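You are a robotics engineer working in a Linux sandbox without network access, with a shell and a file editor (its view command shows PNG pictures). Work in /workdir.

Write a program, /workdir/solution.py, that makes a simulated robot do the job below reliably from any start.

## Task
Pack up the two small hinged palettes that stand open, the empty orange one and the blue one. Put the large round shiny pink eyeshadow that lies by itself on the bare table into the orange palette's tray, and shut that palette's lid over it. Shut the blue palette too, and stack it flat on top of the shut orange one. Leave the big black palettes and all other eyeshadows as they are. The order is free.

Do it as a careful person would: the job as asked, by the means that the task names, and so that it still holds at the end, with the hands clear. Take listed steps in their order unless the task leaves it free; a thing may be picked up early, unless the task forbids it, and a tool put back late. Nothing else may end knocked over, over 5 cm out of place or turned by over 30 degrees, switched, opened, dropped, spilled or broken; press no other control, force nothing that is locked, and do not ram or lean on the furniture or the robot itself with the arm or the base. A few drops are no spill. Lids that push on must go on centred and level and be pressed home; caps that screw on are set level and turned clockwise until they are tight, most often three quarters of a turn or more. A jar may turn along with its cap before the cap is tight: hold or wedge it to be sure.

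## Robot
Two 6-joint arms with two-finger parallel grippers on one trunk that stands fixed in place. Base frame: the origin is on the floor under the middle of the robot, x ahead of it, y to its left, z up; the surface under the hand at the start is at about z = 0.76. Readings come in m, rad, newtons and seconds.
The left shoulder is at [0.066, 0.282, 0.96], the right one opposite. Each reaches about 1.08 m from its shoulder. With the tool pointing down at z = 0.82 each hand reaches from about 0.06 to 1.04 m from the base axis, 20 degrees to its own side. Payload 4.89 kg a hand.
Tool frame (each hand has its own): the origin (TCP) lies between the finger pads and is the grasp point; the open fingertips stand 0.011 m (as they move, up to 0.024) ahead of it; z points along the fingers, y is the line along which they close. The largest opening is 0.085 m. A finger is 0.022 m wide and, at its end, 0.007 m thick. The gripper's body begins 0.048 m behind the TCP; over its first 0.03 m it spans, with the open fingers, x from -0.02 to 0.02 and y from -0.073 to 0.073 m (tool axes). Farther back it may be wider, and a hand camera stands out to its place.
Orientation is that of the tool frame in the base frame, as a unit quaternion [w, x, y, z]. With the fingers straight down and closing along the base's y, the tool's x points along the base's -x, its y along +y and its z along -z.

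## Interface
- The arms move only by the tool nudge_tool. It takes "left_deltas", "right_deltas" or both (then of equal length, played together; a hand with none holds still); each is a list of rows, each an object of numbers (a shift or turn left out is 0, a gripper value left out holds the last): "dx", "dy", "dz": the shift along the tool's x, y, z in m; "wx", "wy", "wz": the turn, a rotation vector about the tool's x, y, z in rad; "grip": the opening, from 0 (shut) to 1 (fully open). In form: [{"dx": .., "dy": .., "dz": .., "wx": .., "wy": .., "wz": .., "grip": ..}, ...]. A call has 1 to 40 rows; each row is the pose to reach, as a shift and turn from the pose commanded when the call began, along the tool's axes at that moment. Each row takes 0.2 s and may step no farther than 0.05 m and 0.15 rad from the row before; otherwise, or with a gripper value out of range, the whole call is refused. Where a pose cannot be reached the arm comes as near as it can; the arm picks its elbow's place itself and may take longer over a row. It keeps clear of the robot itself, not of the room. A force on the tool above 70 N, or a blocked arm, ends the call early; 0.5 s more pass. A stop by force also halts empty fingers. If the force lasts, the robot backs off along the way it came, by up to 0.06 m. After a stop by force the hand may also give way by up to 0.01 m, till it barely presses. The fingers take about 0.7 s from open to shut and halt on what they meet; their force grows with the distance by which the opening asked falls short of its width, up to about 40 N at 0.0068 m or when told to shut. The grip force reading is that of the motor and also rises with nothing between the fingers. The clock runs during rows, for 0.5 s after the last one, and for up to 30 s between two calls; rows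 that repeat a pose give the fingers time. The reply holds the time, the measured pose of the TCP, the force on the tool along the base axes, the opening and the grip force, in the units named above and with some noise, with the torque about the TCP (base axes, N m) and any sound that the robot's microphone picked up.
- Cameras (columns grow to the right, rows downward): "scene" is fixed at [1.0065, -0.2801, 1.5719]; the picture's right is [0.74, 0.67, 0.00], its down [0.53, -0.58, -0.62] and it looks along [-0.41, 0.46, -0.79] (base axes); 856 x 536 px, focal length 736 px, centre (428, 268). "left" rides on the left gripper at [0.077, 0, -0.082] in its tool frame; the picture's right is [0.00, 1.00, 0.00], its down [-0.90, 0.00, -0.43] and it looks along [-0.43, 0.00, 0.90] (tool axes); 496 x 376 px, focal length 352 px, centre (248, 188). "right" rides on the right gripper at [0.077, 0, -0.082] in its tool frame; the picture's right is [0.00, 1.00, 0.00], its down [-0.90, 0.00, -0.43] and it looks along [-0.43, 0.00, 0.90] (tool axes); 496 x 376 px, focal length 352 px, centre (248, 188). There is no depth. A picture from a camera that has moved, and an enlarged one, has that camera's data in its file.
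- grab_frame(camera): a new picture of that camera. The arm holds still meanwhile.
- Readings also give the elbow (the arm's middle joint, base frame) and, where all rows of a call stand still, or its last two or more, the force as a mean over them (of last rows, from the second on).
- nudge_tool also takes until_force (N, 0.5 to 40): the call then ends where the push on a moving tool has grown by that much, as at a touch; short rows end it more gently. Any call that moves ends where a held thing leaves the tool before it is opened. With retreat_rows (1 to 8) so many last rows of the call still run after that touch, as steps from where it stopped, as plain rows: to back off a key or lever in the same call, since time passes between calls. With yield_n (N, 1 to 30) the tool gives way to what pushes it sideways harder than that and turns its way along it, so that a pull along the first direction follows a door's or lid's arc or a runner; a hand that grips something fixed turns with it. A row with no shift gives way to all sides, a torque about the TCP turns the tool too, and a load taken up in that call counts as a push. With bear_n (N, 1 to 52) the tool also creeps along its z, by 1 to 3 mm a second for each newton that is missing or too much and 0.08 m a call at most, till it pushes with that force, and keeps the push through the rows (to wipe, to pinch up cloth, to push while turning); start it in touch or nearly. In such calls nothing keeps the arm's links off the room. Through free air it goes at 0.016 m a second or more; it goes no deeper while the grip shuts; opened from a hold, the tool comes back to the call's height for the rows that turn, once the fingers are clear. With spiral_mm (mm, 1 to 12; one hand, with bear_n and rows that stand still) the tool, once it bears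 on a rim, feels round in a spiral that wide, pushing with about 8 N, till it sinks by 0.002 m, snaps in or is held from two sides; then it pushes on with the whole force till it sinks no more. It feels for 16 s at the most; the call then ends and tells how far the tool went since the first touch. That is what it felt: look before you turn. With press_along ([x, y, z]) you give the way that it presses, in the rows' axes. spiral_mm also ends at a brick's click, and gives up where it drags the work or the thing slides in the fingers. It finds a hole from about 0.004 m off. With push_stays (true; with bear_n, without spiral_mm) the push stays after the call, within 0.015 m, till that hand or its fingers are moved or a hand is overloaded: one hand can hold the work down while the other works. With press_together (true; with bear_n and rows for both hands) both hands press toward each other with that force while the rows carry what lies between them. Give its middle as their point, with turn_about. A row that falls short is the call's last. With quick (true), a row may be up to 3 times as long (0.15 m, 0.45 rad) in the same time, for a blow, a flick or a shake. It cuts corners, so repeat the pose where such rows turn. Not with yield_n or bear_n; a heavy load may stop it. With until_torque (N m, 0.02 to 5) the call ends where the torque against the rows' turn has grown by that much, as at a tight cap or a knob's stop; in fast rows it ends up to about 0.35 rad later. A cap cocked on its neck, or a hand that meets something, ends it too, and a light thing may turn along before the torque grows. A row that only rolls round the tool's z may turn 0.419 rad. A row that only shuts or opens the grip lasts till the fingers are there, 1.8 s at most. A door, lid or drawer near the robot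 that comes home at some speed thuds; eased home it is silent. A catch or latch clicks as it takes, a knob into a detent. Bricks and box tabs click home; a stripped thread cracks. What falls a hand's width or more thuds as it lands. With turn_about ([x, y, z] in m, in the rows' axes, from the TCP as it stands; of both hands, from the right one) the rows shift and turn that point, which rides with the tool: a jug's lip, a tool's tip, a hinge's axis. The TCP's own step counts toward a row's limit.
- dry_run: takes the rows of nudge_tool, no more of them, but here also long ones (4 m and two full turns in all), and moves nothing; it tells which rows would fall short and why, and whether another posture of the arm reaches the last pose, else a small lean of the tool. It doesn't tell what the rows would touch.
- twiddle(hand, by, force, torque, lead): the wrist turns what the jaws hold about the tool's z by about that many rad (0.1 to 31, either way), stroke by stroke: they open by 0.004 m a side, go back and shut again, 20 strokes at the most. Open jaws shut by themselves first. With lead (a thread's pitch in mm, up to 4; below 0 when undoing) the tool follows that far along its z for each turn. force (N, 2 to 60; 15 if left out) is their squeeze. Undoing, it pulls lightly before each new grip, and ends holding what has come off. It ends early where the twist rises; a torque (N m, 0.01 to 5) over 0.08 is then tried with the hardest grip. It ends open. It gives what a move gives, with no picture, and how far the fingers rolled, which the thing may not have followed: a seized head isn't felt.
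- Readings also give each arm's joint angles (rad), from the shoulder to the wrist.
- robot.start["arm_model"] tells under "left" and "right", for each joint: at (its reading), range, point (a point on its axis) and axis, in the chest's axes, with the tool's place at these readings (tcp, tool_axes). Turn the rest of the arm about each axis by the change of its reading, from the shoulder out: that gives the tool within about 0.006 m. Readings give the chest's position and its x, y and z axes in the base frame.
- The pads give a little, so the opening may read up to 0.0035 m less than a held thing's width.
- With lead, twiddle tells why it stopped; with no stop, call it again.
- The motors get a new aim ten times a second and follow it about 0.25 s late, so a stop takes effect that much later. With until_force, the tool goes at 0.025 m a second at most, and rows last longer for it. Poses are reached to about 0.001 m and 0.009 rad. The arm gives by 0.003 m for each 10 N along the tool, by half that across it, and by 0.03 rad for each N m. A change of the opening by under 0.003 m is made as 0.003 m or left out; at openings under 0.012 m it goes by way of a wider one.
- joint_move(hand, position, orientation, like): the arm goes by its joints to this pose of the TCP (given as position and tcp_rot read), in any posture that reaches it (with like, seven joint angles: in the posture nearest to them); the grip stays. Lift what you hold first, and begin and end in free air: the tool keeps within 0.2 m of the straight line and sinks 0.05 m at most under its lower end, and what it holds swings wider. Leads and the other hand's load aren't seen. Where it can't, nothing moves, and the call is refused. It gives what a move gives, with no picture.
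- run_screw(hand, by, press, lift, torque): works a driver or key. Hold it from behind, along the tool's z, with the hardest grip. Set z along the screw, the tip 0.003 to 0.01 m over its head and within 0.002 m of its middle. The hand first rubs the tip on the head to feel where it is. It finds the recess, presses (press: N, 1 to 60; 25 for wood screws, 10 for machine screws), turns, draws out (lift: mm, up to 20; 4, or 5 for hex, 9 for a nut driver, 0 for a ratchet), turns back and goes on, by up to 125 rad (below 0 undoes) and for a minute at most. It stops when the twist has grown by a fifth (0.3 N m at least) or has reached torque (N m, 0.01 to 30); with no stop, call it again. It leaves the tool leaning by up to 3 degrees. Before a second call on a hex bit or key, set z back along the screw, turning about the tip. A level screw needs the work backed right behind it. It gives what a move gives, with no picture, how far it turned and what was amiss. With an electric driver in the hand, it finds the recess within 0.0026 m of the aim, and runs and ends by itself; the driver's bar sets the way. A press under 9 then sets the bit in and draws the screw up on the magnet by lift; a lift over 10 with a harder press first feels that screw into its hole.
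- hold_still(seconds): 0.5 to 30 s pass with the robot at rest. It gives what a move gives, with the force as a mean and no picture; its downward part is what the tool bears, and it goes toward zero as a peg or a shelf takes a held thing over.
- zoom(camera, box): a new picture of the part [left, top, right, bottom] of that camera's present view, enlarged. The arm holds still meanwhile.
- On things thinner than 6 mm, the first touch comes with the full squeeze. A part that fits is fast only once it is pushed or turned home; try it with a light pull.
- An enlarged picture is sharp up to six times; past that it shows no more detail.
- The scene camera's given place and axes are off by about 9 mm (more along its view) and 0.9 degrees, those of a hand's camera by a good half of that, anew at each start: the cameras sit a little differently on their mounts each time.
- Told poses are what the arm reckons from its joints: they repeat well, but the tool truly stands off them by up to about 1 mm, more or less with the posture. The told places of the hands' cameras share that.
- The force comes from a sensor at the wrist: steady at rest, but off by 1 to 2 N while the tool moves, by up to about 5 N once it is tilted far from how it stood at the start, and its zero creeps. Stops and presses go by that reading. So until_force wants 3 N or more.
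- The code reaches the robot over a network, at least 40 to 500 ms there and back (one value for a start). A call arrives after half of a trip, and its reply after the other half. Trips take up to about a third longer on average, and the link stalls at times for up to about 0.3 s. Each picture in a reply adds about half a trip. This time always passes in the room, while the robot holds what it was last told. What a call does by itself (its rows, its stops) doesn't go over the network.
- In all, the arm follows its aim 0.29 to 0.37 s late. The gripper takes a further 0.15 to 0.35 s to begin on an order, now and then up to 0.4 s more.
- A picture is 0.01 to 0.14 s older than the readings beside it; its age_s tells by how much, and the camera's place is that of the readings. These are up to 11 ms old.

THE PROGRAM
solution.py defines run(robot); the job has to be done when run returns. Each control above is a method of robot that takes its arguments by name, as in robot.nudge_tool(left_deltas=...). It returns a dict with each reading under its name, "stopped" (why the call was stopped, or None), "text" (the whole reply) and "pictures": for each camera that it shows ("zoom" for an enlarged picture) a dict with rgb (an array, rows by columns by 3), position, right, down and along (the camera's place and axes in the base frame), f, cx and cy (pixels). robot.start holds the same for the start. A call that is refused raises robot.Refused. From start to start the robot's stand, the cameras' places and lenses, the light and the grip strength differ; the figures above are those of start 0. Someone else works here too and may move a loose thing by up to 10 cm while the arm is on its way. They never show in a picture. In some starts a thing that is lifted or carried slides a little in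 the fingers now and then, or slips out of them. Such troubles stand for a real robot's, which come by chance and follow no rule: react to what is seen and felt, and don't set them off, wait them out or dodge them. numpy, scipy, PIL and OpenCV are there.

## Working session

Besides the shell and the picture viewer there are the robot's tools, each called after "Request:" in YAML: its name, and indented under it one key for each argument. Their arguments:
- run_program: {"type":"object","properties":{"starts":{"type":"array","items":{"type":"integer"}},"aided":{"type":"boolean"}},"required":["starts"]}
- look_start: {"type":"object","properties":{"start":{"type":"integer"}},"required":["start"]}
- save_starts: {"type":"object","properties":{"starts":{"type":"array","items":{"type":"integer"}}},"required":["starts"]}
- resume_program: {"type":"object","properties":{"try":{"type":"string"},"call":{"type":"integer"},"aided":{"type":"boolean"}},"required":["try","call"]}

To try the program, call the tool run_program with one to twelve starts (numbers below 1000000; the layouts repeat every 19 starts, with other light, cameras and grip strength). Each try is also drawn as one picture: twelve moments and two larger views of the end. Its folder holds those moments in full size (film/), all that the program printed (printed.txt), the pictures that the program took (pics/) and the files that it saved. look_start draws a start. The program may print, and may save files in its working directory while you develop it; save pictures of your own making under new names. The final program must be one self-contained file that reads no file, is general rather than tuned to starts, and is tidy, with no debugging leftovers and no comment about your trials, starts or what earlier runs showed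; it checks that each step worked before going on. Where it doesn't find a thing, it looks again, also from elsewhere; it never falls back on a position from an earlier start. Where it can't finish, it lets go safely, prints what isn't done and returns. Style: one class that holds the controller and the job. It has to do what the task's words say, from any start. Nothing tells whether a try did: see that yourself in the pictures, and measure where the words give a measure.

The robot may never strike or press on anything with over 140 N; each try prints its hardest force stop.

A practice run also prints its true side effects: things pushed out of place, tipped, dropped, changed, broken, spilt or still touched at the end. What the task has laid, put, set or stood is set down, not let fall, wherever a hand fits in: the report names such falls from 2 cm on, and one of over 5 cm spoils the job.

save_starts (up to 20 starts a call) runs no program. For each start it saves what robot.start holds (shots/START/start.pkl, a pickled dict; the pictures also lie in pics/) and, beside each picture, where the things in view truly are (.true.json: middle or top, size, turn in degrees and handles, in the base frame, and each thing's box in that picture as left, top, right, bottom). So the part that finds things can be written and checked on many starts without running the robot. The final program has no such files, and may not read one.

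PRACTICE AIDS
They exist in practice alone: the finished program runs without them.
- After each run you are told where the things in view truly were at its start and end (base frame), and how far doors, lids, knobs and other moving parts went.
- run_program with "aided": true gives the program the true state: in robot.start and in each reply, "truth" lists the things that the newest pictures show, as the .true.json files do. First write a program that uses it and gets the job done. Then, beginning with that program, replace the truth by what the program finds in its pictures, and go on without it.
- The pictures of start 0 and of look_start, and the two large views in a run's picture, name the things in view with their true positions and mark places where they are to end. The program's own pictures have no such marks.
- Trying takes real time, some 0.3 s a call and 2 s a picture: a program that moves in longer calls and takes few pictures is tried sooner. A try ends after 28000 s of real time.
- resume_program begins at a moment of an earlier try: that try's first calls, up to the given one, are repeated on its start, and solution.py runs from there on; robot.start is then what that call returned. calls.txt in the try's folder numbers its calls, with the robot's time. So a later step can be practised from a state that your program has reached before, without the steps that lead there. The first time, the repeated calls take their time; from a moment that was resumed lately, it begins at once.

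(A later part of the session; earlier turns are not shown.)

Request:
resume_program:
  try: "016_start112"
  call: 57
  aided: true

```text
start 112: the program crashed; ended at 112 s after 0 calls; force stops 0; side effects: none; picture: runs/020_start112/film.png
truly, at the start (base frame, m): round salmon metallic eyeshadow middle [0.608, -0.17, 0.762], turned -135.0 degrees; nine-pan palette top [0.7, -0.035, 0.764], turned -45.0 degrees; nine-pan palette lid middle [0.745, 0.009, 0.827], turned to 88.0 degrees (shut 0.0, open 180.0); ocean palette lid middle [0.897, 0.162, 0.809], turned to 100.1 degrees (shut 0.0, open 150.0); ocean palette middle [0.863, 0.127, 0.765], turned -135.0 degrees; nine-pan palette middle [0.7, -0.035, 0.765], turned -135.0 degrees; release button of the pan lifter middle [0.682, -0.329, 0.88], slid to -0.0 (shut 0.0, open 0.01); magnetic pan lifter middle [0.682, -0.329, 0.822], turned -135.0 degrees; lifter stand middle [0.682, -0.329, 0.782], turned -135.0 degrees; shader brush middle [0.582, -0.444, 0.784], turned -45.0 degrees; swatch tile middle [0.64, -0.4, 0.763], turned -135.0 degrees; blending brush middle [0.564, -0.462, 0.784], turned -45.0 degrees; brush rest middle [0.573, -0.453, 0.773], turned -135.0 degrees; alcohol mister middle [0.806, -0.502, 0.817], turned -135.0 degrees; face cloth middle [0.424, -0.321, 0.763], its own corners [[0.427, -0.173, 0.763], [0.279, -0.313, 0.763], [0.42, -0.462, 0.763], [0.568, -0.323, 0.764]], 100% lying open; round olive shimmer eyeshadow middle [0.85, -0.147, 0.766], turned -135.0 degrees
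truly, at the end (base frame, m): nine-pan palette top [0.7, -0.035, 0.764], turned -45.0 degrees; nine-pan palette lid middle [0.7, -0.035, 0.773], turned to -0.0 degrees (shut 0.0, open 180.0); ocean palette lid middle [0.897, 0.162, 0.809], turned to 100.1 degrees (shut 0.0, open 150.0); ocean palette middle [0.863, 0.127, 0.765], turned -135.0 degrees; nine-pan palette middle [0.7, -0.035, 0.765], turned -135.0 degrees; round dusty ice mint satin eyeshadow middle [0.964, -0.038, 0.766], turned -135.0 degrees; round chartreuse shimmer eyeshadow middle [0.942, -0.053, 0.766], turned -135.0 degrees; round light sage satin eyeshadow middle [0.986, -0.053, 0.766], turned -135.0 degrees; nine-pan palette spine middle [0.739, 0.004, 0.768], turned to 90.0 degrees (shut 0.0, open 90.0); round mustard satin eyeshadow middle [0.923, -0.072, 0.766], turned -135.0 degrees; round dusty butter satin eyeshadow middle [0.964, -0.068, 0.766], turned -135.0 degrees; square deep ivory satin eyeshadow middle [1.005, -0.072, 0.766], turned -130.0 degrees; round jade satin eyeshadow middle [0.912, -0.096, 0.766], turned -135.0 degrees; round sand satin eyeshadow middle [0.978, -0.092, 0.766], turned -135.0 degrees; square fern green matte eyeshadow middle [0.886, -0.108, 0.766], turned -135.0 degrees; round ivory satin eyeshadow middle [1.024, -0.09, 0.766], turned -135.0 degrees
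truly, parts that move: nine-pan palette lid turns from 0 (shut) to 180 (open) degrees: 88 at the start, -0 to 88 on the way, -0 at the end; ocean palette lid turns from 0 (shut) to 150 (open) degrees: 100.1 at the start, 100.1 to 100.1 on the way, 100.1 at the end; release button of the pan lifter slides from 0 (shut) to 10 (open) mm: -0 at the start, -0 to -0 on the way, -0 at the end; nine-pan palette spine turns from 0 (shut) to 90 (open) degrees: 90 at the start, 90 to 90 on the way, 90 at the end
run_path("solution.py")["run"](Robot())
          ~~~~~~~~~~~~~~^^^^^^^^^^^^^^^
  File "<frozen runpy>", line 294, in run_path
  File "<frozen runpy>", line 98, in _run_module_code
  File "<frozen runpy>", line 88, in _run_code
  File "solution.py", line 17, in <module>
    START = {"arm_model": {"left": {"at": [-0.04381, 0.12165, 0.0, 1.653, 1.77465, 1.57202, -0.04416], "range": [[-2.96706, 2.96706], [-1.65806, 1.95477], [0.0, 0.0], [0.03491, 2.86234], [-1.15192, 4.76475], [-2.96706, 2.96706], [-3.05433, 3.05433]], "point": [[0.06, 0.42, 0.0], [0.0661, 0.2821, 0.0], [0.0661, 0.2821, 0.0], [0.1118, 0.4153, 0.4219], [0.4953, 0.4321, 0.3425], [0.5009, 0.3052, 0.3425], [0.6008, 0.3097, 0.2426]], "axis": [[0.0, 0.0, -1.0], [-0.0439, 0.999, 0.0], [0.0, 0.0, 0.0], [-0.0439, 0.999, 0.0], [0.0439, -0.999, 0.0], [0.999, 0.0439, 0.0001], [0.0, -0.0012, 1.0]], "slides": [false, false, false, false, false, false, false], "tcp": [0.6008, 0.3099, 0.1005], "tool_axes": [[-1.0, 0.0003, 0.0], [0.0003, 1.0, 0.0012], [0.0, 0.0012, -1.0]]}, "right": {"at": [0.07784, 0.39026, 0.0, 1.39539, 1.78565, 1.5708, 0.07802], "range": [[-2.96706, 2.96706], [-1.65806, 1.95477], [0.0, 0.0], [0.03491, 2.86234], [-1.15192, 4.76475], [-2.96706, 2.96706], [-3.05433, 3.05433]], "point": [[0.06, -0.42, 0.0], [0.0493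, -0.2824, 0.0], [0.0493, -0.2824, 0.0], [0.2207, -0.4004, 0.393], [0.6025, -0.3706, 0.3094], [0.5926, -0.244, 0.3094], [0.6923, -0.2362, 0.2094]], "axis": [[0.0, 0.0, 1.0], [-0.0778, 0.997, 0.0], [0.0, 0.0, 0.0], [-0.0778, 0.997, 0.0], [0.0778, -0.997, 0.0], [-0.997, -0.0778, 0.0001], [-0.0001, 0.0, -1.0]], "slides": [false, false, false, false, false, false, false], "tcp": [0.6923, -0.2362, 0.0674], "tool_axes": [[-1.0, 0.0002, 0.0001], [0.0002, 1.0, 0.0], [-0.0001, 0.0, -1.0]]}}, "chest position": [-0.0001, 0.0001, 0.96]}
                                                                                                                                                                                                                                                                                                                                                                                                                                                                                                                                                                                                                          ^^^^^
NameError: name 'false' is not defined. Did you mean: 'False'?
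```

```bash
cd /workdir; sed -i 's/^START = /false = False\nSTART = /' solution.py
```

```text
(no output)
```

Request:
resume_program:
  try: "016_start112"
  call: 57
  aided: true

```text
start 112: the program ran to its end; ended at 135 s after 22 calls; force stops 0; side effects: none; picture: runs/021_start112/film.png
truly, at the start (base frame, m): round salmon metallic eyeshadow middle [0.608, -0.17, 0.762], turned -135.0 degrees; nine-pan palette top [0.7, -0.035, 0.764], turned -45.0 degrees; nine-pan palette lid middle [0.745, 0.009, 0.827], turned to 88.0 degrees (shut 0.0, open 180.0); ocean palette lid middle [0.897, 0.162, 0.809], turned to 100.1 degrees (shut 0.0, open 150.0); ocean palette middle [0.863, 0.127, 0.765], turned -135.0 degrees; nine-pan palette middle [0.7, -0.035, 0.765], turned -135.0 degrees; release button of the pan lifter middle [0.682, -0.329, 0.88], slid to -0.0 (shut 0.0, open 0.01); magnetic pan lifter middle [0.682, -0.329, 0.822], turned -135.0 degrees; lifter stand middle [0.682, -0.329, 0.782], turned -135.0 degrees; shader brush middle [0.582, -0.444, 0.784], turned -45.0 degrees; swatch tile middle [0.64, -0.4, 0.763], turned -135.0 degrees; blending brush middle [0.564, -0.462, 0.784], turned -45.0 degrees; brush rest middle [0.573, -0.453, 0.773], turned -135.0 degrees; alcohol mister middle [0.806, -0.502, 0.817], turned -135.0 degrees; face cloth middle [0.424, -0.321, 0.763], its own corners [[0.427, -0.173, 0.763], [0.279, -0.313, 0.763], [0.42, -0.462, 0.763], [0.568, -0.323, 0.764]], 100% lying open; round olive shimmer eyeshadow middle [0.85, -0.147, 0.766], turned -135.0 degrees
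truly, at the end (base frame, m): nine-pan palette top [0.7, -0.035, 0.764], turned -45.0 degrees; nine-pan palette lid middle [0.7, -0.035, 0.773], turned to -0.0 degrees (shut 0.0, open 180.0); ocean palette lid middle [0.86, 0.042, 0.773], turned to -0.0 degrees (shut 0.0, open 150.0); ocean palette middle [0.86, 0.042, 0.765], turned -134.0 degrees; nine-pan palette middle [0.7, -0.035, 0.765], turned -135.0 degrees; nine-pan palette spine middle [0.739, 0.004, 0.768], turned to 90.0 degrees (shut 0.0, open 90.0); round dusty ice mint satin eyeshadow middle [0.964, -0.038, 0.766], turned -135.0 degrees; round chartreuse shimmer eyeshadow middle [0.942, -0.053, 0.766], turned -135.0 degrees; round mustard satin eyeshadow middle [0.923, -0.072, 0.766], turned -135.0 degrees; round light sage satin eyeshadow middle [0.986, -0.053, 0.766], turned -135.0 degrees; round dusty butter satin eyeshadow middle [0.964, -0.068, 0.766], turned -135.0 degrees; round jade satin eyeshadow middle [0.912, -0.096, 0.766], turned -135.0 degrees; square fern green matte eyeshadow middle [0.886, -0.108, 0.766], turned -135.0 degrees; square deep ivory satin eyeshadow middle [1.005, -0.072, 0.766], turned -130.0 degrees; round sand satin eyeshadow middle [0.978, -0.092, 0.766], turned -135.0 degrees; round jade satin eyeshadow middle [0.931, -0.115, 0.766], turned -135.0 degrees
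truly, parts that move: nine-pan palette lid turns from 0 (shut) to 180 (open) degrees: 88 at the start, -0 to 88 on the way, -0 at the end; ocean palette lid turns from 0 (shut) to 150 (open) degrees: 100.1 at the start, -0 to 100.1 on the way, -0 at the end; release button of the pan lifter slides from 0 (shut) to 10 (open) mm: -0 at the start, -0 to -0 on the way, -0 at the end; nine-pan palette spine turns from 0 (shut) to 90 (open) degrees: 90 at the start, 90 to 90 on the way, 90 at the end
0.809], 'handles': [[0.875, 0.14, 0.847]], 'moves': 'turns', 'axis': [-0.71, 0.71, 0.0], 'pivot': [0.891, 0.156, 0.77], 'now': 72.4, 'shut_open': [0.0, 150.0]}, {'centre': [0.863, 0.127, 0.765], 'yaw': -135.0, 'tilt': 0, 'foot_top_z': [0.76, 0.77]}]
68 [0.8833, 0.1468, 0.8513] [0.3, -0.1, 0.3] [{'centre': [0.88, 0.145, 0.807], 'handles': [[0.867, 0.132, 0.843]], 'moves': 'turns', 'axis': [-0.71, 0.71, 0.0], 'pivot': [0.891, 0.156, 0.77], 'now': 63.9, 'shut_open': [0.0, 150.0]}, {'centre': [0.863, 0.127, 0.765], 'yaw': -135.0, 'tilt': 0, 'foot_top_z': [0.76, 0.77]}]
60 [0.8773, 0.142, 0.8467] [0.5, 0.2, -0.5] [{'centre': [0.876, 0.141, 0.805], 'handles': [[0.86, 0.125, 0.838]], 'moves': 'turns', 'axis': [-0.71, 0.71, 0.0], 'pivot': [0.891, 0.156, 0.77], 'now': 55.7, 'shut_open': [0.0, 150.0]}, {'centre': [0.863, 0.127, 0.765], 'yaw': -135.0, 'tilt': 0, 'foot_top_z': [0.76, 0.77]}]
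52 [0.8731, 0.1366, 0.8424] [0.2, 0.1, 0.4] [{'centre': [0.873, 0.138, 0.802], 'handles': [[0.854, 0.119, 0.831]], 'moves': 'turns', 'axis': [-0.71, 0.71, 0.0], 'pivot': [0.891, 0.156, 0.77], 'now': 47.8, 'shut_open': [0.0, 150.0]}, {'centre': [0.863, 0.127, 0.765], 'yaw': -135.0, 'tilt': 0, 'foot_top_z': [0.76, 0.77]}]
44 [0.8675, 0.1319, 0.836] [0.6, -0.2, 0.3] [{'centre': [0.863, 0.127, 0.773], 'handles': [[0.834, 0.099, 0.773]], 'moves': 'turns', 'axis': [-0.71, 0.71, 0.0], 'pivot': [0.891, 0.156, 0.77], 'now': -0.0, 'shut_open': [0.0, 150.0]}, {'centre': [0.863, 0.127, 0.765], 'yaw': -135.0, 'tilt': 0, 'foot_top_z': [0.76, 0.77]}]
36 [0.8644, 0.1287, 0.8285] [0.3, -0.2, 0.3] [{'centre': [0.86, 0.042, 0.773], 'handles': [[0.833, 0.013, 0.773]], 'moves': 'turns', 'axis': [-0.72, 0.69, 0.0], 'pivot': [0.888, 0.071, 0.77], 'now': -0.0, 'shut_open': [0.0, 150.0]}, {'centre': [0.86, 0.042, 0.765], 'yaw': -134.0, 'tilt': 0, 'foot_top_z': [0.76, 0.77]}]
28 [0.8616, 0.1252, 0.8222] [-0.3, -0.1, 0.2] [{'centre': [0.86, 0.042, 0.773], 'handles': [[0.833, 0.013, 0.773]], 'moves': 'turns', 'axis': [-0.72, 0.69, 0.0], 'pivot': [0.888, 0.071, 0.77], 'now': -0.0, 'shut_open': [0.0, 150.0]}, {'centre': [0.86, 0.042, 0.765], 'yaw': -134.0, 'tilt': 0, 'foot_top_z': [0.76, 0.77]}]
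20 [0.859, 0.1231, 0.8136] [0.3, -0.1, 0.3] [{'centre': [0.86, 0.042, 0.773], 'handles': [[0.833, 0.013, 0.773]], 'moves': 'turns', 'axis': [-0.72, 0.69, 0.0], 'pivot': [0.888, 0.071, 0.77], 'now': -0.0, 'shut_open': [0.0, 150.0]}, {'centre': [0.86, 0.042, 0.765], 'yaw': -134.0, 'tilt': 0, 'foot_top_z': [0.76, 0.77]}]
```

```bash
cd /workdir; cp main.py solution.py; cmp solution.py runs/016_start120/solution.py && echo "same as tried version"; awk 'length>120{print FILENAME": "FNR": "length}' solution.py; python3 -m pyflakes solution.py 2>&1 | head; grep -n -i -E "truth|open\(|pickle|debug|start [0-9]|trial" solution.py | grep -v find_open
```

```text
same as tried version
python3.13: No module named pyflakes
```

Request:
run_program:
  starts: [4217,38561,90210,123457,250003,314159,480021,555123,678901,777019,860443,999331]

```text
start 4217: the program ran to its end; ended at 169 s after 89 calls; force stops 0; side effects: none; picture: runs/022_start4217/film.png
truly, at the start (base frame, m): round salmon metallic eyeshadow middle [0.608, -0.17, 0.762], turned -135.0 degrees; nine-pan palette top [0.7, -0.035, 0.764], turned -45.0 degrees; nine-pan palette lid middle [0.745, 0.01, 0.827], turned to 88.0 degrees (shut 0.0, open 180.0); ocean palette lid middle [0.897, 0.162, 0.809], turned to 100.1 degrees (shut 0.0, open 150.0); ocean palette middle [0.863, 0.127, 0.765], turned -135.0 degrees; nine-pan palette middle [0.7, -0.035, 0.765], turned -135.0 degrees; release button of the pan lifter middle [0.682, -0.329, 0.88], slid to -0.0 (shut 0.0, open 0.01); magnetic pan lifter middle [0.682, -0.329, 0.822], turned -135.0 degrees; lifter stand middle [0.682, -0.329, 0.782], turned -135.0 degrees; button of the alcohol mister middle [0.806, -0.502, 0.883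], slid to -0.0 (shut 0.0, open 0.006); swatch tile middle [0.64, -0.399, 0.763], turned -135.0 degrees; shader brush middle [0.582, -0.443, 0.784], turned -45.0 degrees; blending brush middle [0.564, -0.462, 0.784], turned -45.0 degrees; brush rest middle [0.573, -0.452, 0.773], turned -135.0 degrees; round olive shimmer eyeshadow middle [0.85, -0.146, 0.766], turned -135.0 degrees; round khaki glitter eyeshadow middle [0.868, -0.165, 0.766], turned -135.0 degrees
truly, at the end (base frame, m): nine-pan palette top [0.7, -0.035, 0.764], turned -45.0 degrees; nine-pan palette lid middle [0.7, -0.035, 0.773], turned to -0.0 degrees (shut 0.0, open 180.0); ocean palette lid middle [0.702, -0.035, 0.787], turned to -0.0 degrees (shut 0.0, open 150.0); ocean palette middle [0.702, -0.035, 0.779], turned -135.0 degrees; nine-pan palette middle [0.7, -0.035, 0.765], turned -135.0 degrees; nine-pan palette spine middle [0.739, 0.004, 0.768], turned to 90.0 degrees (shut 0.0, open 90.0); round olive shimmer eyeshadow middle [0.85, -0.146, 0.766], turned -135.0 degrees; round olive satin eyeshadow middle [0.87, -0.13, 0.766], turned -135.0 degrees; square fern green matte eyeshadow middle [0.886, -0.108, 0.766], turned -135.0 degrees; round khaki glitter eyeshadow middle [0.868, -0.165, 0.766], turned -135.0 degrees; round jade satin eyeshadow middle [0.912, -0.096, 0.766], turned -135.0 degrees; square moss matte eyeshadow middle [0.892, -0.151, 0.766], turned -126.0 degrees; round mustard satin eyeshadow middle [0.923, -0.072, 0.766], turned -135.0 degrees; round leaf green satin eyeshadow middle [0.906, -0.127, 0.766], turned -135.0 degrees; release button of the pan lifter middle [0.682, -0.329, 0.88], slid to -0.0 (shut 0.0, open 0.01); round olive metallic eyeshadow middle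 [0.887, -0.184, 0.766], turned -135.0 degrees
truly, parts that move: nine-pan palette lid turns from 0 (shut) to 180 (open) degrees: 88 at the start, -0 to 88.5 on the way, -0 at the end; ocean palette lid turns from 0 (shut) to 150 (open) degrees: 100.1 at the start, -0 to 100.1 on the way, -0 at the end; release button of the pan lifter slides from 0 (shut) to 10 (open) mm: -0 at the start, -0 to -0 on the way, -0 at the end; button of the alcohol mister slides from 0 (shut) to 6 (open) mm: -0 at the start, -0 to -0 on the way, -0 at the end; nine-pan palette spine turns from 0 (shut) to 90 (open) degrees: 46 at the start, 45.8 to 90 on the way, 90 at the end
Done: both palettes are shut and stacked, with the eyeshadow inside.

start 38561: the program ran to its end; ended at 151 s after 81 calls; force stops 0; side effects: none; picture: runs/022_start38561/film.png
truly, at the start (base frame, m): round salmon metallic eyeshadow middle [0.608, -0.17, 0.762], turned -135.0 degrees; nine-pan palette top [0.7, -0.035, 0.764], turned -45.0 degrees; nine-pan palette lid middle [0.745, 0.009, 0.827], turned to 88.0 degrees (shut 0.0, open 180.0); ocean palette lid middle [0.897, 0.162, 0.809], turned to 100.1 degrees (shut 0.0, open 150.0); ocean palette middle [0.863, 0.127, 0.765], turned -135.0 degrees; nine-pan palette middle [0.7, -0.035, 0.765], turned -135.0 degrees; release button of the pan lifter middle [0.682, -0.329, 0.88], slid to -0.0 (shut 0.0, open 0.01); magnetic pan lifter middle [0.682, -0.329, 0.822], turned -135.0 degrees; button of the alcohol mister middle [0.806, -0.502, 0.883], slid to -0.0 (shut 0.0, open 0.006); lifter stand middle [0.682, -0.329, 0.782], turned -135.0 degrees; swatch tile middle [0.64, -0.4, 0.763], turned -135.0 degrees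; shader brush middle [0.582, -0.444, 0.784], turned -45.0 degrees; blending brush middle [0.564, -0.462, 0.784], turned -45.0 degrees; alcohol mister middle [0.806, -0.502, 0.817], turned -135.0 degrees; brush rest middle [0.573, -0.453, 0.773], turned -135.0 degrees; round olive shimmer eyeshadow middle [0.85, -0.147, 0.766], turned -135.0 degrees
truly, at the end (base frame, m): nine-pan palette top [0.7, -0.035, 0.764], turned -45.0 degrees; nine-pan palette lid middle [0.7, -0.035, 0.773], turned to -0.0 degrees (shut 0.0, open 180.0); ocean palette lid middle [0.701, -0.034, 0.787], turned to -0.0 degrees (shut 0.0, open 150.0); ocean palette middle [0.701, -0.034, 0.779], turned -135.0 degrees; nine-pan palette middle [0.7, -0.035, 0.765], turned -135.0 degrees; nine-pan palette spine middle [0.739, 0.004, 0.768], turned to 90.0 degrees (shut 0.0, open 90.0); round olive shimmer eyeshadow middle [0.85, -0.147, 0.766], turned -135.0 degrees; round olive satin eyeshadow middle [0.87, -0.13, 0.766], turned -135.0 degrees; square fern green matte eyeshadow middle [0.886, -0.108, 0.766], turned -135.0 degrees; round khaki glitter eyeshadow middle [0.868, -0.166, 0.766], turned -135.0 degrees; round jade satin eyeshadow middle [0.912, -0.096, 0.766], turned -135.0 degrees; square moss matte eyeshadow middle [0.892, -0.151, 0.766], turned -126.0 degrees; round mustard satin eyeshadow middle [0.923, -0.072, 0.766], turned -135.0 degrees; round leaf green satin eyeshadow middle [0.906, -0.127, 0.766], turned -135.0 degrees; release button of the pan lifter middle [0.682, -0.329, 0.88], slid to -0.0 (shut 0.0, open 0.01); round olive metallic eyeshadow middle [0.887, -0.184, 0.766], turned -135.0 degrees
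truly, parts that move: nine-pan palette lid turns from 0 (shut) to 180 (open) degrees: 88 at the start, -0 to 88.4 on the way, -0 at the end; ocean palette lid turns from 0 (shut) to 150 (open) degrees: 100.1 at the start, -0 to 100.1 on the way, -0 at the end; release button of the pan lifter slides from 0 (shut) to 10 (open) mm: -0 at the start, -0 to -0 on the way, -0 at the end; button of the alcohol mister slides from 0 (shut) to 6 (open) mm: -0 at the start, -0 to -0 on the way, -0 at the end; nine-pan palette spine turns from 0 (shut) to 90 (open) degrees: 46 at the start, 45.8 to 90 on the way, 90 at the end; crocodile grain palette lid turns from 0 (shut) to 180 (open) degrees: 180 at the start, 180 to 180 on the way, 180 at the end; patchwork palette spine turns from 0 (shut) to 90 (open) degrees: 0.6 at the start, 0.6 to 0.6 on the way, 0.6 at the end; crocodile grain palette spine turns from 0 (shut) to 90 (open) degrees: -0 at the start, -0 to -0 on the way, -0 at the end
Done: both palettes are shut and stacked, with the eyeshadow inside.

start 90210: the program ran to its end; ended at 166 s after 81 calls; force stops 0; side effects: none; picture: runs/022_start90210/film.png
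truly, at the start (base frame, m): round salmon metallic eyeshadow middle [0.608, -0.17, 0.762], turned -135.0 degrees; nine-pan palette top [0.7, -0.035, 0.764], turned -45.0 degrees; nine-pan palette lid middle [0.745, 0.009, 0.827], turned to 88.0 degrees (shut 0.0, open 180.0); ocean palette lid middle [0.897, 0.162, 0.809], turned to 100.1 degrees (shut 0.0, open 150.0); ocean palette middle [0.863, 0.127, 0.765], turned -135.0 degrees; nine-pan palette middle [0.7, -0.035, 0.765], turned -135.0 degrees; release button of the pan lifter middle [0.682, -0.329, 0.88], slid to -0.0 (shut 0.0, open 0.01); magnetic pan lifter middle [0.682, -0.329, 0.822], turned -135.0 degrees; nine-pan palette spine middle [0.742, 0.006, 0.766], turned to 46.0 degrees (shut 0.0, open 90.0); face cloth middle [0.424, -0.321, 0.763], its own corners [[0.427, -0.173, 0.763], [0.279, -0.313, 0.763], [0.42, -0.462, 0.763], [0.568, -0.323, 0.764]], 100% lying open; lifter stand middle [0.682, -0.329, 0.782], turned -135.0 degrees; swatch tile middle [0.64, -0.4, 0.763], turned -135.0 degrees; shader brush middle [0.582, -0.444, 0.784], turned -45.0 degrees; blending brush middle [0.564, -0.462, 0.784], turned -45.0 degrees; brush rest middle [0.573, -0.453, 0.773], turned -135.0 degrees
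truly, at the end (base frame, m): nine-pan palette top [0.7, -0.036, 0.764], turned -45.0 degrees; nine-pan palette lid middle [0.7, -0.036, 0.773], turned to -0.0 degrees (shut 0.0, open 180.0); ocean palette lid middle [0.701, -0.034, 0.787], turned to -0.0 degrees (shut 0.0, open 150.0); ocean palette middle [0.701, -0.034, 0.779], turned -135.0 degrees; nine-pan palette middle [0.7, -0.036, 0.765], turned -135.0 degrees; nine-pan palette spine middle [0.739, 0.004, 0.768], turned to 90.0 degrees (shut 0.0, open 90.0); round olive shimmer eyeshadow middle [0.85, -0.147, 0.766], turned -135.0 degrees; round olive satin eyeshadow middle [0.87, -0.13, 0.766], turned -135.0 degrees; square fern green matte eyeshadow middle [0.886, -0.108, 0.766], turned -135.0 degrees; round khaki glitter eyeshadow middle [0.868, -0.166, 0.766], turned -135.0 degrees; round jade satin eyeshadow middle [0.912, -0.096, 0.766], turned -135.0 degrees; square moss matte eyeshadow middle [0.892, -0.151, 0.766], turned -126.0 degrees; round mustard satin eyeshadow middle [0.923, -0.072, 0.766], turned -135.0 degrees; round leaf green satin eyeshadow middle [0.906, -0.127, 0.766], turned -135.0 degrees; release button of the pan lifter middle [0.682, -0.329, 0.88], slid to -0.0 (shut 0.0, open 0.01); round olive metallic eyeshadow middle [0.887, -0.184, 0.766], turned -135.0 degrees
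truly, parts that move: nine-pan palette lid turns from 0 (shut) to 180 (open) degrees: 88 at the start, -0 to 88.5 on the way, -0 at the end; ocean palette lid turns from 0 (shut) to 150 (open) degrees: 100.1 at the start, -0 to 100.1 on the way, -0 at the end; release button of the pan lifter slides from 0 (shut) to 10 (open) mm: -0 at the start, -0 to -0 on the way, -0 at the end; nine-pan palette spine turns from 0 (shut) to 90 (open) degrees: 46 at the start, 45.8 to 90 on the way, 90 at the end
Done: both palettes are shut and stacked, with the eyeshadow inside.

start 123457: the program ran to its end; ended at 178 s after 81 calls; force stops 0; side effects: none; picture: runs/022_start123457/film.png
truly, at the start (base frame, m): round salmon metallic eyeshadow middle [0.608, -0.17, 0.762], turned -135.0 degrees; nine-pan palette top [0.7, -0.035, 0.764], turned -45.0 degrees; nine-pan palette lid middle [0.745, 0.009, 0.827], turned to 88.0 degrees (shut 0.0, open 180.0); ocean palette lid middle [0.897, 0.162, 0.809], turned to 100.1 degrees (shut 0.0, open 150.0); ocean palette middle [0.863, 0.127, 0.765], turned -135.0 degrees; nine-pan palette middle [0.7, -0.035, 0.765], turned -135.0 degrees; release button of the pan lifter middle [0.682, -0.329, 0.88], slid to -0.0 (shut 0.0, open 0.01); magnetic pan lifter middle [0.682, -0.329, 0.822], turned -135.0 degrees; face cloth middle [0.424, -0.321, 0.763], its own corners [[0.427, -0.173, 0.763], [0.279, -0.313, 0.763], [0.42, -0.462, 0.763], [0.568, -0.323, 0.764]], 100% lying open; lifter stand middle [0.682, -0.329, 0.782], turned -135.0 degrees; swatch tile middle [0.64, -0.4, 0.763], turned -135.0 degrees; shader brush middle [0.582, -0.444, 0.784], turned -45.0 degrees; nine-pan palette spine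 middle [0.742, 0.006, 0.766], turned to 46.0 degrees (shut 0.0, open 90.0); blending brush middle [0.564, -0.462, 0.784], turned -45.0 degrees; brush rest middle [0.573, -0.453, 0.773], turned -135.0 degrees
truly, at the end (base frame, m): nine-pan palette top [0.7, -0.036, 0.764], turned -45.0 degrees; nine-pan palette lid middle [0.7, -0.036, 0.773], turned to -0.0 degrees (shut 0.0, open 180.0); ocean palette lid middle [0.7, -0.034, 0.787], turned to -0.0 degrees (shut 0.0, open 150.0); ocean palette middle [0.7, -0.034, 0.779], turned -135.0 degrees; nine-pan palette middle [0.7, -0.036, 0.765], turned -135.0 degrees; nine-pan palette spine middle [0.739, 0.004, 0.768], turned to 90.0 degrees (shut 0.0, open 90.0); round olive shimmer eyeshadow middle [0.85, -0.147, 0.766], turned -135.0 degrees; round olive satin eyeshadow middle [0.87, -0.13, 0.766], turned -135.0 degrees; square fern green matte eyeshadow middle [0.886, -0.108, 0.766], turned -135.0 degrees; round khaki glitter eyeshadow middle [0.868, -0.166, 0.766], turned -135.0 degrees; round jade satin eyeshadow middle [0.912, -0.096, 0.766], turned -135.0 degrees; square moss matte eyeshadow middle [0.892, -0.151, 0.766], turned -126.0 degrees; round mustard satin eyeshadow middle [0.923, -0.072, 0.766], turned -135.0 degrees; round leaf green satin eyeshadow middle [0.906, -0.127, 0.766], turned -135.0 degrees; round olive metallic eyeshadow middle [0.887, -0.184, 0.766], turned -135.0 degrees; round chartreuse shimmer eyeshadow middle [0.942, -0.053, 0.766], turned -135.0 degrees
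truly, parts that move: nine-pan palette lid turns from 0 (shut) to 180 (open) degrees: 88 at the start, -0 to 88.4 on the way, -0 at the end; ocean palette lid turns from 0 (shut) to 150 (open) degrees: 100.1 at the start, -0 to 100.1 on the way, -0 at the end; release button of the pan lifter slides from 0 (shut) to 10 (open) mm: -0 at the start, -0 to -0 on the way, -0 at the end; nine-pan palette spine turns from 0 (shut) to 90 (open) degrees: 46 at the start, 45.8 to 90 on the way, 90 at the end
Done: both palettes are shut and stacked, with the eyeshadow inside.

start 250003: the program ran to its end; ended at 220 s after 115 calls; force stops 0; side effects: none; picture: runs/022_start250003/film.png
truly, at the start (base frame, m): round salmon metallic eyeshadow middle [0.573, -0.134, 0.762], turned -135.0 degrees; nine-pan palette top [0.665, 0.0, 0.764], turned -45.0 degrees; nine-pan palette lid middle [0.709, 0.045, 0.827], turned to 88.0 degrees (shut 0.0, open 180.0); ocean palette lid middle [0.862, 0.197, 0.809], turned to 100.1 degrees (shut 0.0, open 150.0); ocean palette middle [0.827, 0.163, 0.765], turned -135.0 degrees; nine-pan palette middle [0.665, 0.0, 0.765], turned -135.0 degrees; release button of the pan lifter middle [0.647, -0.293, 0.88], slid to -0.0 (shut 0.0, open 0.01); magnetic pan lifter middle [0.647, -0.293, 0.822], turned -135.0 degrees; lifter stand middle [0.647, -0.293, 0.782], turned -135.0 degrees; swatch tile middle [0.605, -0.364, 0.763], turned -135.0 degrees; shader brush middle [0.547, -0.408, 0.784], turned -45.0 degrees; blending brush middle [0.529, -0.426, 0.784], turned -45.0 degrees; brush rest middle [0.537, -0.417, 0.773], turned -135.0 degrees; round olive shimmer eyeshadow middle [0.814, -0.111, 0.766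], turned -135.0 degrees; face cloth middle [0.389, -0.286, 0.763], its own corners [[0.392, -0.137, 0.763], [0.244, -0.277, 0.763], [0.384, -0.427, 0.763], [0.532, -0.287, 0.764]], 100% lying open; round khaki glitter eyeshadow middle [0.832, -0.13, 0.766], turned -135.0 degrees
truly, at the end (base frame, m): nine-pan palette top [0.665, 0.0, 0.764], turned -45.0 degrees; nine-pan palette lid middle [0.665, 0.0, 0.773], turned to -0.0 degrees (shut 0.0, open 180.0); ocean palette lid middle [0.667, 0.001, 0.787], turned to -0.0 degrees (shut 0.0, open 150.0); ocean palette middle [0.667, 0.001, 0.779], turned -136.0 degrees; nine-pan palette middle [0.665, 0.0, 0.765], turned -135.0 degrees; nine-pan palette spine middle [0.704, 0.039, 0.768], turned to 90.0 degrees (shut 0.0, open 90.0); round olive shimmer eyeshadow middle [0.814, -0.111, 0.766], turned -135.0 degrees; round olive satin eyeshadow middle [0.835, -0.094, 0.766], turned -135.0 degrees; square fern green matte eyeshadow middle [0.851, -0.073, 0.766], turned -135.0 degrees; round khaki glitter eyeshadow middle [0.832, -0.13, 0.766], turned -135.0 degrees; round jade satin eyeshadow middle [0.877, -0.061, 0.766], turned -135.0 degrees; round mustard satin eyeshadow middle [0.887, -0.036, 0.766], turned -135.0 degrees; square moss matte eyeshadow middle [0.856, -0.115, 0.766], turned -126.0 degrees; round leaf green satin eyeshadow middle [0.87, -0.092, 0.766], turned -135.0 degrees; release button of the pan lifter middle [0.647, -0.293, 0.88], slid to -0.0 (shut 0.0, open 0.01); round olive metallic eyeshadow middle [0.851, -0.149, 0.766], turned -135.0 degrees
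truly, parts that move: nine-pan palette lid turns from 0 (shut) to 180 (open) degrees: 88 at the start, -0 to 88.6 on the way, -0 at the end; ocean palette lid turns from 0 (shut) to 150 (open) degrees: 100.1 at the start, -0 to 100.1 on the way, -0 at the end; release button of the pan lifter slides from 0 (shut) to 10 (open) mm: -0 at the start, -0 to -0 on the way, -0 at the end; nine-pan palette spine turns from 0 (shut) to 90 (open) degrees: 46 at the start, 45.7 to 90 on the way, 90 at the end
The blue palette did not come all the way; looking again.
The blue palette did not come all the way; looking again.
Done: both palettes are shut and stacked, with the eyeshadow inside.

start 314159: the program ran to its end; ended at 251 s after 133 calls; force stops 0; side effects: none; picture: runs/022_start314159/film.png
truly, at the start (base frame, m): round salmon metallic eyeshadow middle [0.608, -0.17, 0.762], turned -135.0 degrees; nine-pan palette top [0.7, -0.035, 0.764], turned -45.0 degrees; nine-pan palette lid middle [0.745, 0.009, 0.827], turned to 88.0 degrees (shut 0.0, open 180.0); ocean palette lid middle [0.897, 0.162, 0.809], turned to 100.1 degrees (shut 0.0, open 150.0); ocean palette middle [0.863, 0.127, 0.765], turned -135.0 degrees; nine-pan palette middle [0.7, -0.035, 0.765], turned -135.0 degrees; release button of the pan lifter middle [0.682, -0.329, 0.88], slid to -0.0 (shut 0.0, open 0.01); magnetic pan lifter middle [0.682, -0.329, 0.822], turned -135.0 degrees; button of the alcohol mister middle [0.806, -0.502, 0.883], slid to -0.0 (shut 0.0, open 0.006); lifter stand middle [0.682, -0.329, 0.782], turned -135.0 degrees; swatch tile middle [0.64, -0.4, 0.763], turned -135.0 degrees; shader brush middle [0.582, -0.444, 0.784],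 turned -45.0 degrees; alcohol mister middle [0.806, -0.502, 0.817], turned -135.0 degrees; blending brush middle [0.564, -0.462, 0.784], turned -45.0 degrees; brush rest middle [0.573, -0.453, 0.773], turned -135.0 degrees; face cloth middle [0.424, -0.321, 0.763], its own corners [[0.427, -0.173, 0.763], [0.279, -0.313, 0.763], [0.42, -0.462, 0.763], [0.568, -0.323, 0.764]], 100% lying open
truly, at the end (base frame, m): nine-pan palette top [0.701, -0.035, 0.764], turned -45.0 degrees; nine-pan palette lid middle [0.701, -0.035, 0.773], turned to -0.0 degrees (shut 0.0, open 180.0); ocean palette lid middle [0.703, -0.035, 0.787], turned to -0.0 degrees (shut 0.0, open 150.0); ocean palette middle [0.703, -0.035, 0.779], turned -135.0 degrees; nine-pan palette middle [0.701, -0.035, 0.765], turned -135.0 degrees; nine-pan palette spine middle [0.74, 0.004, 0.768], turned to 90.0 degrees (shut 0.0, open 90.0); round olive shimmer eyeshadow middle [0.85, -0.147, 0.766], turned -135.0 degrees; round olive satin eyeshadow middle [0.87, -0.13, 0.766], turned -135.0 degrees; square fern green matte eyeshadow middle [0.886, -0.108, 0.766], turned -135.0 degrees; round khaki glitter eyeshadow middle [0.868, -0.166, 0.766], turned -135.0 degrees; round jade satin eyeshadow middle [0.912, -0.096, 0.766], turned -135.0 degrees; square moss matte eyeshadow middle [0.892, -0.151, 0.766], turned -126.0 degrees; round mustard satin eyeshadow middle [0.923, -0.072, 0.766], turned -135.0 degrees; round leaf green satin eyeshadow middle [0.906, -0.127, 0.766], turned -135.0 degrees; release button of the pan lifter middle [0.682, -0.329, 0.88], slid to -0.0 (shut 0.0, open 0.01); round olive metallic eyeshadow middle [0.887, -0.184, 0.766], turned -135.0 degrees
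truly, parts that move: nine-pan palette lid turns from 0 (shut) to 180 (open) degrees: 88 at the start, -0 to 88.4 on the way, -0 at the end; ocean palette lid turns from 0 (shut) to 150 (open) degrees: 100.1 at the start, -0 to 100.1 on the way, -0 at the end; release button of the pan lifter slides from 0 (shut) to 10 (open) mm: -0 at the start, -0 to -0 on the way, -0 at the end; button of the alcohol mister slides from 0 (shut) to 6 (open) mm: -0 at the start, -0 to -0 on the way, -0 at the end; nine-pan palette spine turns from 0 (shut) to 90 (open) degrees: 46 at the start, 45.8 to 90 on the way, 90 at the end; crocodile grain palette lid turns from 0 (shut) to 180 (open) degrees: 180 at the start, 180 to 180 on the way, 180 at the end
The pink eyeshadow did not come all the way; looking again.
The pink eyeshadow is not where it was; looking again.
The blue palette did not come all the way; looking again.
Done: both palettes are shut and stacked, with the eyeshadow inside.

start 480021: the program ran to its end; ended at 163 s after 91 calls; force stops 0; side effects: none; picture: runs/022_start480021/film.png
truly, at the start (base frame, m): round salmon metallic eyeshadow middle [0.608, -0.17, 0.762], turned -135.0 degrees; nine-pan palette top [0.7, -0.035, 0.764], turned -45.0 degrees; nine-pan palette lid middle [0.745, 0.01, 0.827], turned to 88.0 degrees (shut 0.0, open 180.0); ocean palette lid middle [0.897, 0.162, 0.809], turned to 100.1 degrees (shut 0.0, open 150.0); ocean palette middle [0.863, 0.127, 0.765], turned -135.0 degrees; nine-pan palette middle [0.7, -0.035, 0.765], turned -135.0 degrees; release button of the pan lifter middle [0.682, -0.329, 0.88], slid to -0.0 (shut 0.0, open 0.01); magnetic pan lifter middle [0.682, -0.329,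 0.822], turned -135.0 degrees; lifter stand middle [0.682, -0.329, 0.782], turned -135.0 degrees; swatch tile middle [0.64, -0.399, 0.763], turned -135.0 degrees; shader brush middle [0.582, -0.443, 0.784], turned -45.0 degrees; button of the alcohol mister middle [0.806, -0.502, 0.883], slid to -0.0 (shut 0.0, open 0.006); blending brush middle [0.564, -0.462, 0.784], turned -45.0 degrees; brush rest middle [0.573, -0.452, 0.773], turned -135.0 degrees; alcohol mister middle [0.806, -0.502, 0.817], turned -135.0 degrees; face cloth middle [0.425, -0.321, 0.763], its own corners [[0.428, -0.173, 0.763], [0.279, -0.313, 0.763], [0.42, -0.462, 0.763], [0.568, -0.322, 0.764]], 100% lying open
truly, at the end (base frame, m): nine-pan palette top [0.7, -0.035, 0.764], turned -45.0 degrees; nine-pan palette lid middle [0.7, -0.035, 0.773], turned to -0.0 degrees (shut 0.0, open 180.0); ocean palette lid middle [0.702, -0.035, 0.787], turned to -0.0 degrees (shut 0.0, open 150.0); ocean palette middle [0.702, -0.035, 0.779], turned -135.0 degrees; nine-pan palette middle [0.7, -0.035, 0.765], turned -135.0 degrees; nine-pan palette spine middle [0.739, 0.004, 0.768], turned to 90.0 degrees (shut 0.0, open 90.0); round olive shimmer eyeshadow middle [0.85, -0.146, 0.766], turned -135.0 degrees; round olive satin eyeshadow middle [0.87, -0.13, 0.766], turned -135.0 degrees; square fern green matte eyeshadow middle [0.886, -0.108, 0.766], turned -135.0 degrees; round khaki glitter eyeshadow middle [0.868, -0.165, 0.766], turned -135.0 degrees; round jade satin eyeshadow middle [0.912, -0.096, 0.766], turned -135.0 degrees; round mustard satin eyeshadow middle [0.923, -0.072, 0.766], turned -135.0 degrees; square moss matte eyeshadow middle [0.892, -0.151, 0.766], turned -126.0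 degrees; round leaf green satin eyeshadow middle [0.906, -0.127, 0.766], turned -135.0 degrees; release button of the pan lifter middle [0.682, -0.329, 0.88], slid to -0.0 (shut 0.0, open 0.01); round olive metallic eyeshadow middle [0.887, -0.184, 0.766], turned -135.0 degrees
truly, parts that move: nine-pan palette lid turns from 0 (shut) to 180 (open) degrees: 88 at the start, -0 to 88.2 on the way, -0 at the end; ocean palette lid turns from 0 (shut) to 150 (open) degrees: 100.1 at the start, -0 to 100.1 on the way, -0 at the end; release button of the pan lifter slides from 0 (shut) to 10 (open) mm: -0 at the start, -0 to -0 on the way, -0 at the end; button of the alcohol mister slides from 0 (shut) to 6 (open) mm: -0 at the start, -0 to -0 on the way, -0 at the end; nine-pan palette spine turns from 0 (shut) to 90 (open) degrees: 46 at the start, 45.9 to 90 on the way, 90 at the end; glass of the table mirror turns from 0 (shut) to 60 (open) degrees: -0 at the start, -0 to -0 on the way, -0 at the end
Done: both palettes are shut and stacked, with the eyeshadow inside.

start 555123: the program ran to its end; ended at 193 s after 105 calls; force stops 0; side effects: none; picture: runs/022_start555123/film.png
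truly, at the start (base frame, m): round salmon metallic eyeshadow middle [0.643, -0.134, 0.762], turned -135.0 degrees; nine-pan palette top [0.735, 0.0, 0.764], turned -45.0 degrees; nine-pan palette lid middle [0.78, 0.045, 0.827], turned to 88.0 degrees (shut 0.0, open 180.0); ocean palette lid middle [0.933, 0.198, 0.809], turned to 100.1 degrees (shut 0.0, open 150.0); ocean palette middle [0.898, 0.163, 0.765], turned -135.0 degrees; nine-pan palette middle [0.735, 0.0, 0.765], turned -135.0 degrees; release button of the pan lifter middle [0.718, -0.293, 0.88], slid to -0.0 (shut 0.0, open 0.01); magnetic pan lifter middle [0.718, -0.293, 0.822], turned -135.0 degrees; lifter stand middle [0.718, -0.293, 0.782], turned -135.0 degrees; swatch tile middle [0.675, -0.364, 0.763], turned -135.0 degrees; face cloth middle [0.46, -0.286, 0.763], its own corners [[0.463, -0.137, 0.763], [0.315, -0.277, 0.763], [0.455, -0.427, 0.763], [0.603, -0.287, 0.764]], 100% lying open; shader brush middle [0.618, -0.408, 0.784], turned -45.0 degrees; brush rest middle [0.608, -0.417, 0.773], turned -135.0 degrees; blending brush middle [0.6, -0.426, 0.784], turned -45.0 degrees; round olive shimmer eyeshadow middle [0.885, -0.111, 0.766], turned -135.0 degrees; nine-pan palette spine middle [0.777, 0.042, 0.766], turned to 46.0 degrees (shut 0.0, open 90.0)
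truly, at the end (base frame, m): nine-pan palette top [0.731, 0.001, 0.764], turned -45.0 degrees; nine-pan palette lid middle [0.731, 0.001, 0.773], turned to -0.0 degrees (shut 0.0, open 180.0); ocean palette lid middle [0.731, 0.002, 0.787], turned to -0.0 degrees (shut 0.0, open 150.0); ocean palette middle [0.731, 0.002, 0.779], turned -135.0 degrees; nine-pan palette middle [0.731, 0.001, 0.765], turned -135.0 degrees; nine-pan palette spine middle [0.77, 0.041, 0.768], turned to 90.0 degrees (shut 0.0, open 90.0); round olive shimmer eyeshadow middle [0.885, -0.111, 0.766], turned -135.0 degrees; round olive satin eyeshadow middle [0.906, -0.094, 0.766], turned -135.0 degrees; square fern green matte eyeshadow middle [0.922, -0.073, 0.766], turned -135.0 degrees; round khaki glitter eyeshadow middle [0.903, -0.13, 0.766], turned -135.0 degrees; round jade satin eyeshadow middle [0.947, -0.061, 0.766], turned -135.0 degrees; release button of the pan lifter middle [0.718, -0.293, 0.88], slid to -0.0 (shut 0.0, open 0.01); square moss matte eyeshadow middle [0.927, -0.115, 0.766], turned -126.0 degrees; round mustard satin eyeshadow middle [0.958, -0.036, 0.766], turned -135.0 degrees; round leaf green satin eyeshadow middle [0.941, -0.091, 0.766], turned -135.0 degrees; round olive metallic eyeshadow middle [0.922, -0.149, 0.766], turned -135.0 degrees
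truly, parts that move: nine-pan palette lid turns from 0 (shut) to 180 (open) degrees: 88 at the start, -0 to 89.5 on the way, -0 at the end; ocean palette lid turns from 0 (shut) to 150 (open) degrees: 100.1 at the start, -0 to 100.1 on the way, -0 at the end; release button of the pan lifter slides from 0 (shut) to 10 (open) mm: -0 at the start, -0 to -0 on the way, -0 at the end; nine-pan palette spine turns from 0 (shut) to 90 (open) degrees: 46 at the start, 45.2 to 90 on the way, 90 at the end
The blue palette did not come all the way; looking again.
Done: both palettes are shut and stacked, with the eyeshadow inside.

start 678901: the program ran to its end; ended at 176 s after 81 calls; force stops 0; side effects: none; picture: runs/022_start678901/film.png
truly, at the start (base frame, m): round salmon metallic eyeshadow middle [0.608, -0.17, 0.762], turned -135.0 degrees; nine-pan palette top [0.7, -0.035, 0.764], turned -45.0 degrees; nine-pan palette lid middle [0.745, 0.01, 0.827], turned to 88.0 degrees (shut 0.0, open 180.0); ocean palette lid middle [0.897, 0.162, 0.809], turned to 100.1 degrees (shut 0.0, open 150.0); ocean palette middle [0.863, 0.127, 0.765], turned -135.0 degrees; nine-pan palette middle [0.7, -0.035, 0.765], turned -135.0 degrees; release button of the pan lifter middle [0.682, -0.329, 0.88], slid to -0.0 (shut 0.0, open 0.01); magnetic pan lifter middle [0.682, -0.329, 0.822], turned -135.0 degrees; lifter stand middle [0.682, -0.329, 0.782], turned -135.0 degrees; swatch tile middle [0.64, -0.399, 0.763], turned -135.0 degrees; shader brush middle [0.582, -0.443, 0.784], turned -45.0 degrees; face cloth middle [0.425, -0.321, 0.763], its own corners [[0.428, -0.173, 0.763], [0.279, -0.313, 0.763], [0.42, -0.462, 0.763], [0.568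, -0.322, 0.764]], 100% lying open; brush rest middle [0.573, -0.452, 0.773], turned -135.0 degrees; round olive shimmer eyeshadow middle [0.85, -0.146, 0.766], turned -135.0 degrees; blending brush middle [0.564, -0.462, 0.784], turned -45.0 degrees; round khaki glitter eyeshadow middle [0.868, -0.165, 0.766], turned -135.0 degrees
truly, at the end (base frame, m): nine-pan palette top [0.7, -0.035, 0.764], turned -45.0 degrees; nine-pan palette lid middle [0.7, -0.035, 0.773], turned to -0.0 degrees (shut 0.0, open 180.0); ocean palette lid middle [0.702, -0.034, 0.787], turned to -0.0 degrees (shut 0.0, open 150.0); ocean palette middle [0.702, -0.034, 0.779], turned -135.0 degrees; nine-pan palette middle [0.7, -0.035, 0.765], turned -135.0 degrees; nine-pan palette spine middle [0.739, 0.004, 0.768], turned to 90.0 degrees (shut 0.0, open 90.0); round olive shimmer eyeshadow middle [0.85, -0.146, 0.766], turned -135.0 degrees; round olive satin eyeshadow middle [0.87, -0.13, 0.766], turned -135.0 degrees; square fern green matte eyeshadow middle [0.886, -0.108, 0.766], turned -135.0 degrees; round khaki glitter eyeshadow middle [0.868, -0.165, 0.766], turned -135.0 degrees; round jade satin eyeshadow middle [0.912, -0.096, 0.766], turned -135.0 degrees; square moss matte eyeshadow middle [0.892, -0.151, 0.766], turned -126.0 degrees; round mustard satin eyeshadow middle [0.923, -0.072, 0.766], turned -135.0 degrees; round leaf green satin eyeshadow middle [0.906, -0.127, 0.766], turned -135.0 degrees; release button of the pan lifter middle [0.682, -0.329, 0.88], slid to -0.0 (shut 0.0, open 0.01); round olive metallic eyeshadow middle [0.887, -0.184, 0.766], turned -135.0 degrees
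truly, parts that move: nine-pan palette lid turns from 0 (shut) to 180 (open) degrees: 88 at the start, -0 to 88.5 on the way, -0 at the end; ocean palette lid turns from 0 (shut) to 150 (open) degrees: 100.1 at the start, -0 to 100.1 on the way, -0 at the end; release button of the pan lifter slides from 0 (shut) to 10 (open) mm: -0 at the start, -0 to -0 on the way, -0 at the end; nine-pan palette spine turns from 0 (shut) to 90 (open) degrees: 46 at the start, 45.7 to 90 on the way, 90 at the end
Done: both palettes are shut and stacked, with the eyeshadow inside.

start 777019: the program ran to its end; ended at 257 s after 120 calls; force stops 0; side effects: none; picture: runs/022_start777019/film.png
truly, at the start (base frame, m): round salmon metallic eyeshadow middle [0.608, -0.17, 0.762], turned -135.0 degrees; nine-pan palette top [0.7, -0.035, 0.764], turned -45.0 degrees; nine-pan palette lid middle [0.745, 0.009, 0.827], turned to 88.0 degrees (shut 0.0, open 180.0); ocean palette lid middle [0.897, 0.162, 0.809], turned to 100.1 degrees (shut 0.0, open 150.0); ocean palette middle [0.863, 0.127, 0.765], turned -135.0 degrees; nine-pan palette middle [0.7, -0.035, 0.765], turned -135.0 degrees; release button of the pan lifter middle [0.682, -0.329, 0.88], slid to -0.0 (shut 0.0, open 0.01); magnetic pan lifter middle [0.682, -0.329, 0.822], turned -135.0 degrees; face cloth middle [0.424, -0.321, 0.763], its own corners [[0.427, -0.173, 0.763], [0.279, -0.313, 0.763], [0.42, -0.462, 0.763], [0.568, -0.323, 0.764]], 100% lying open; lifter stand middle [0.682, -0.329, 0.782], turned -135.0 degrees; nine-pan palette spine middle [0.742, 0.006, 0.766], turned to 46.0 degrees (shut 0.0, open 90.0); shader brush middle [0.582, -0.444, 0.784], turned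 -45.0 degrees; swatch tile middle [0.64, -0.4, 0.763], turned -135.0 degrees; blending brush middle [0.564, -0.462, 0.784], turned -45.0 degrees; brush rest middle [0.573, -0.453, 0.773], turned -135.0 degrees
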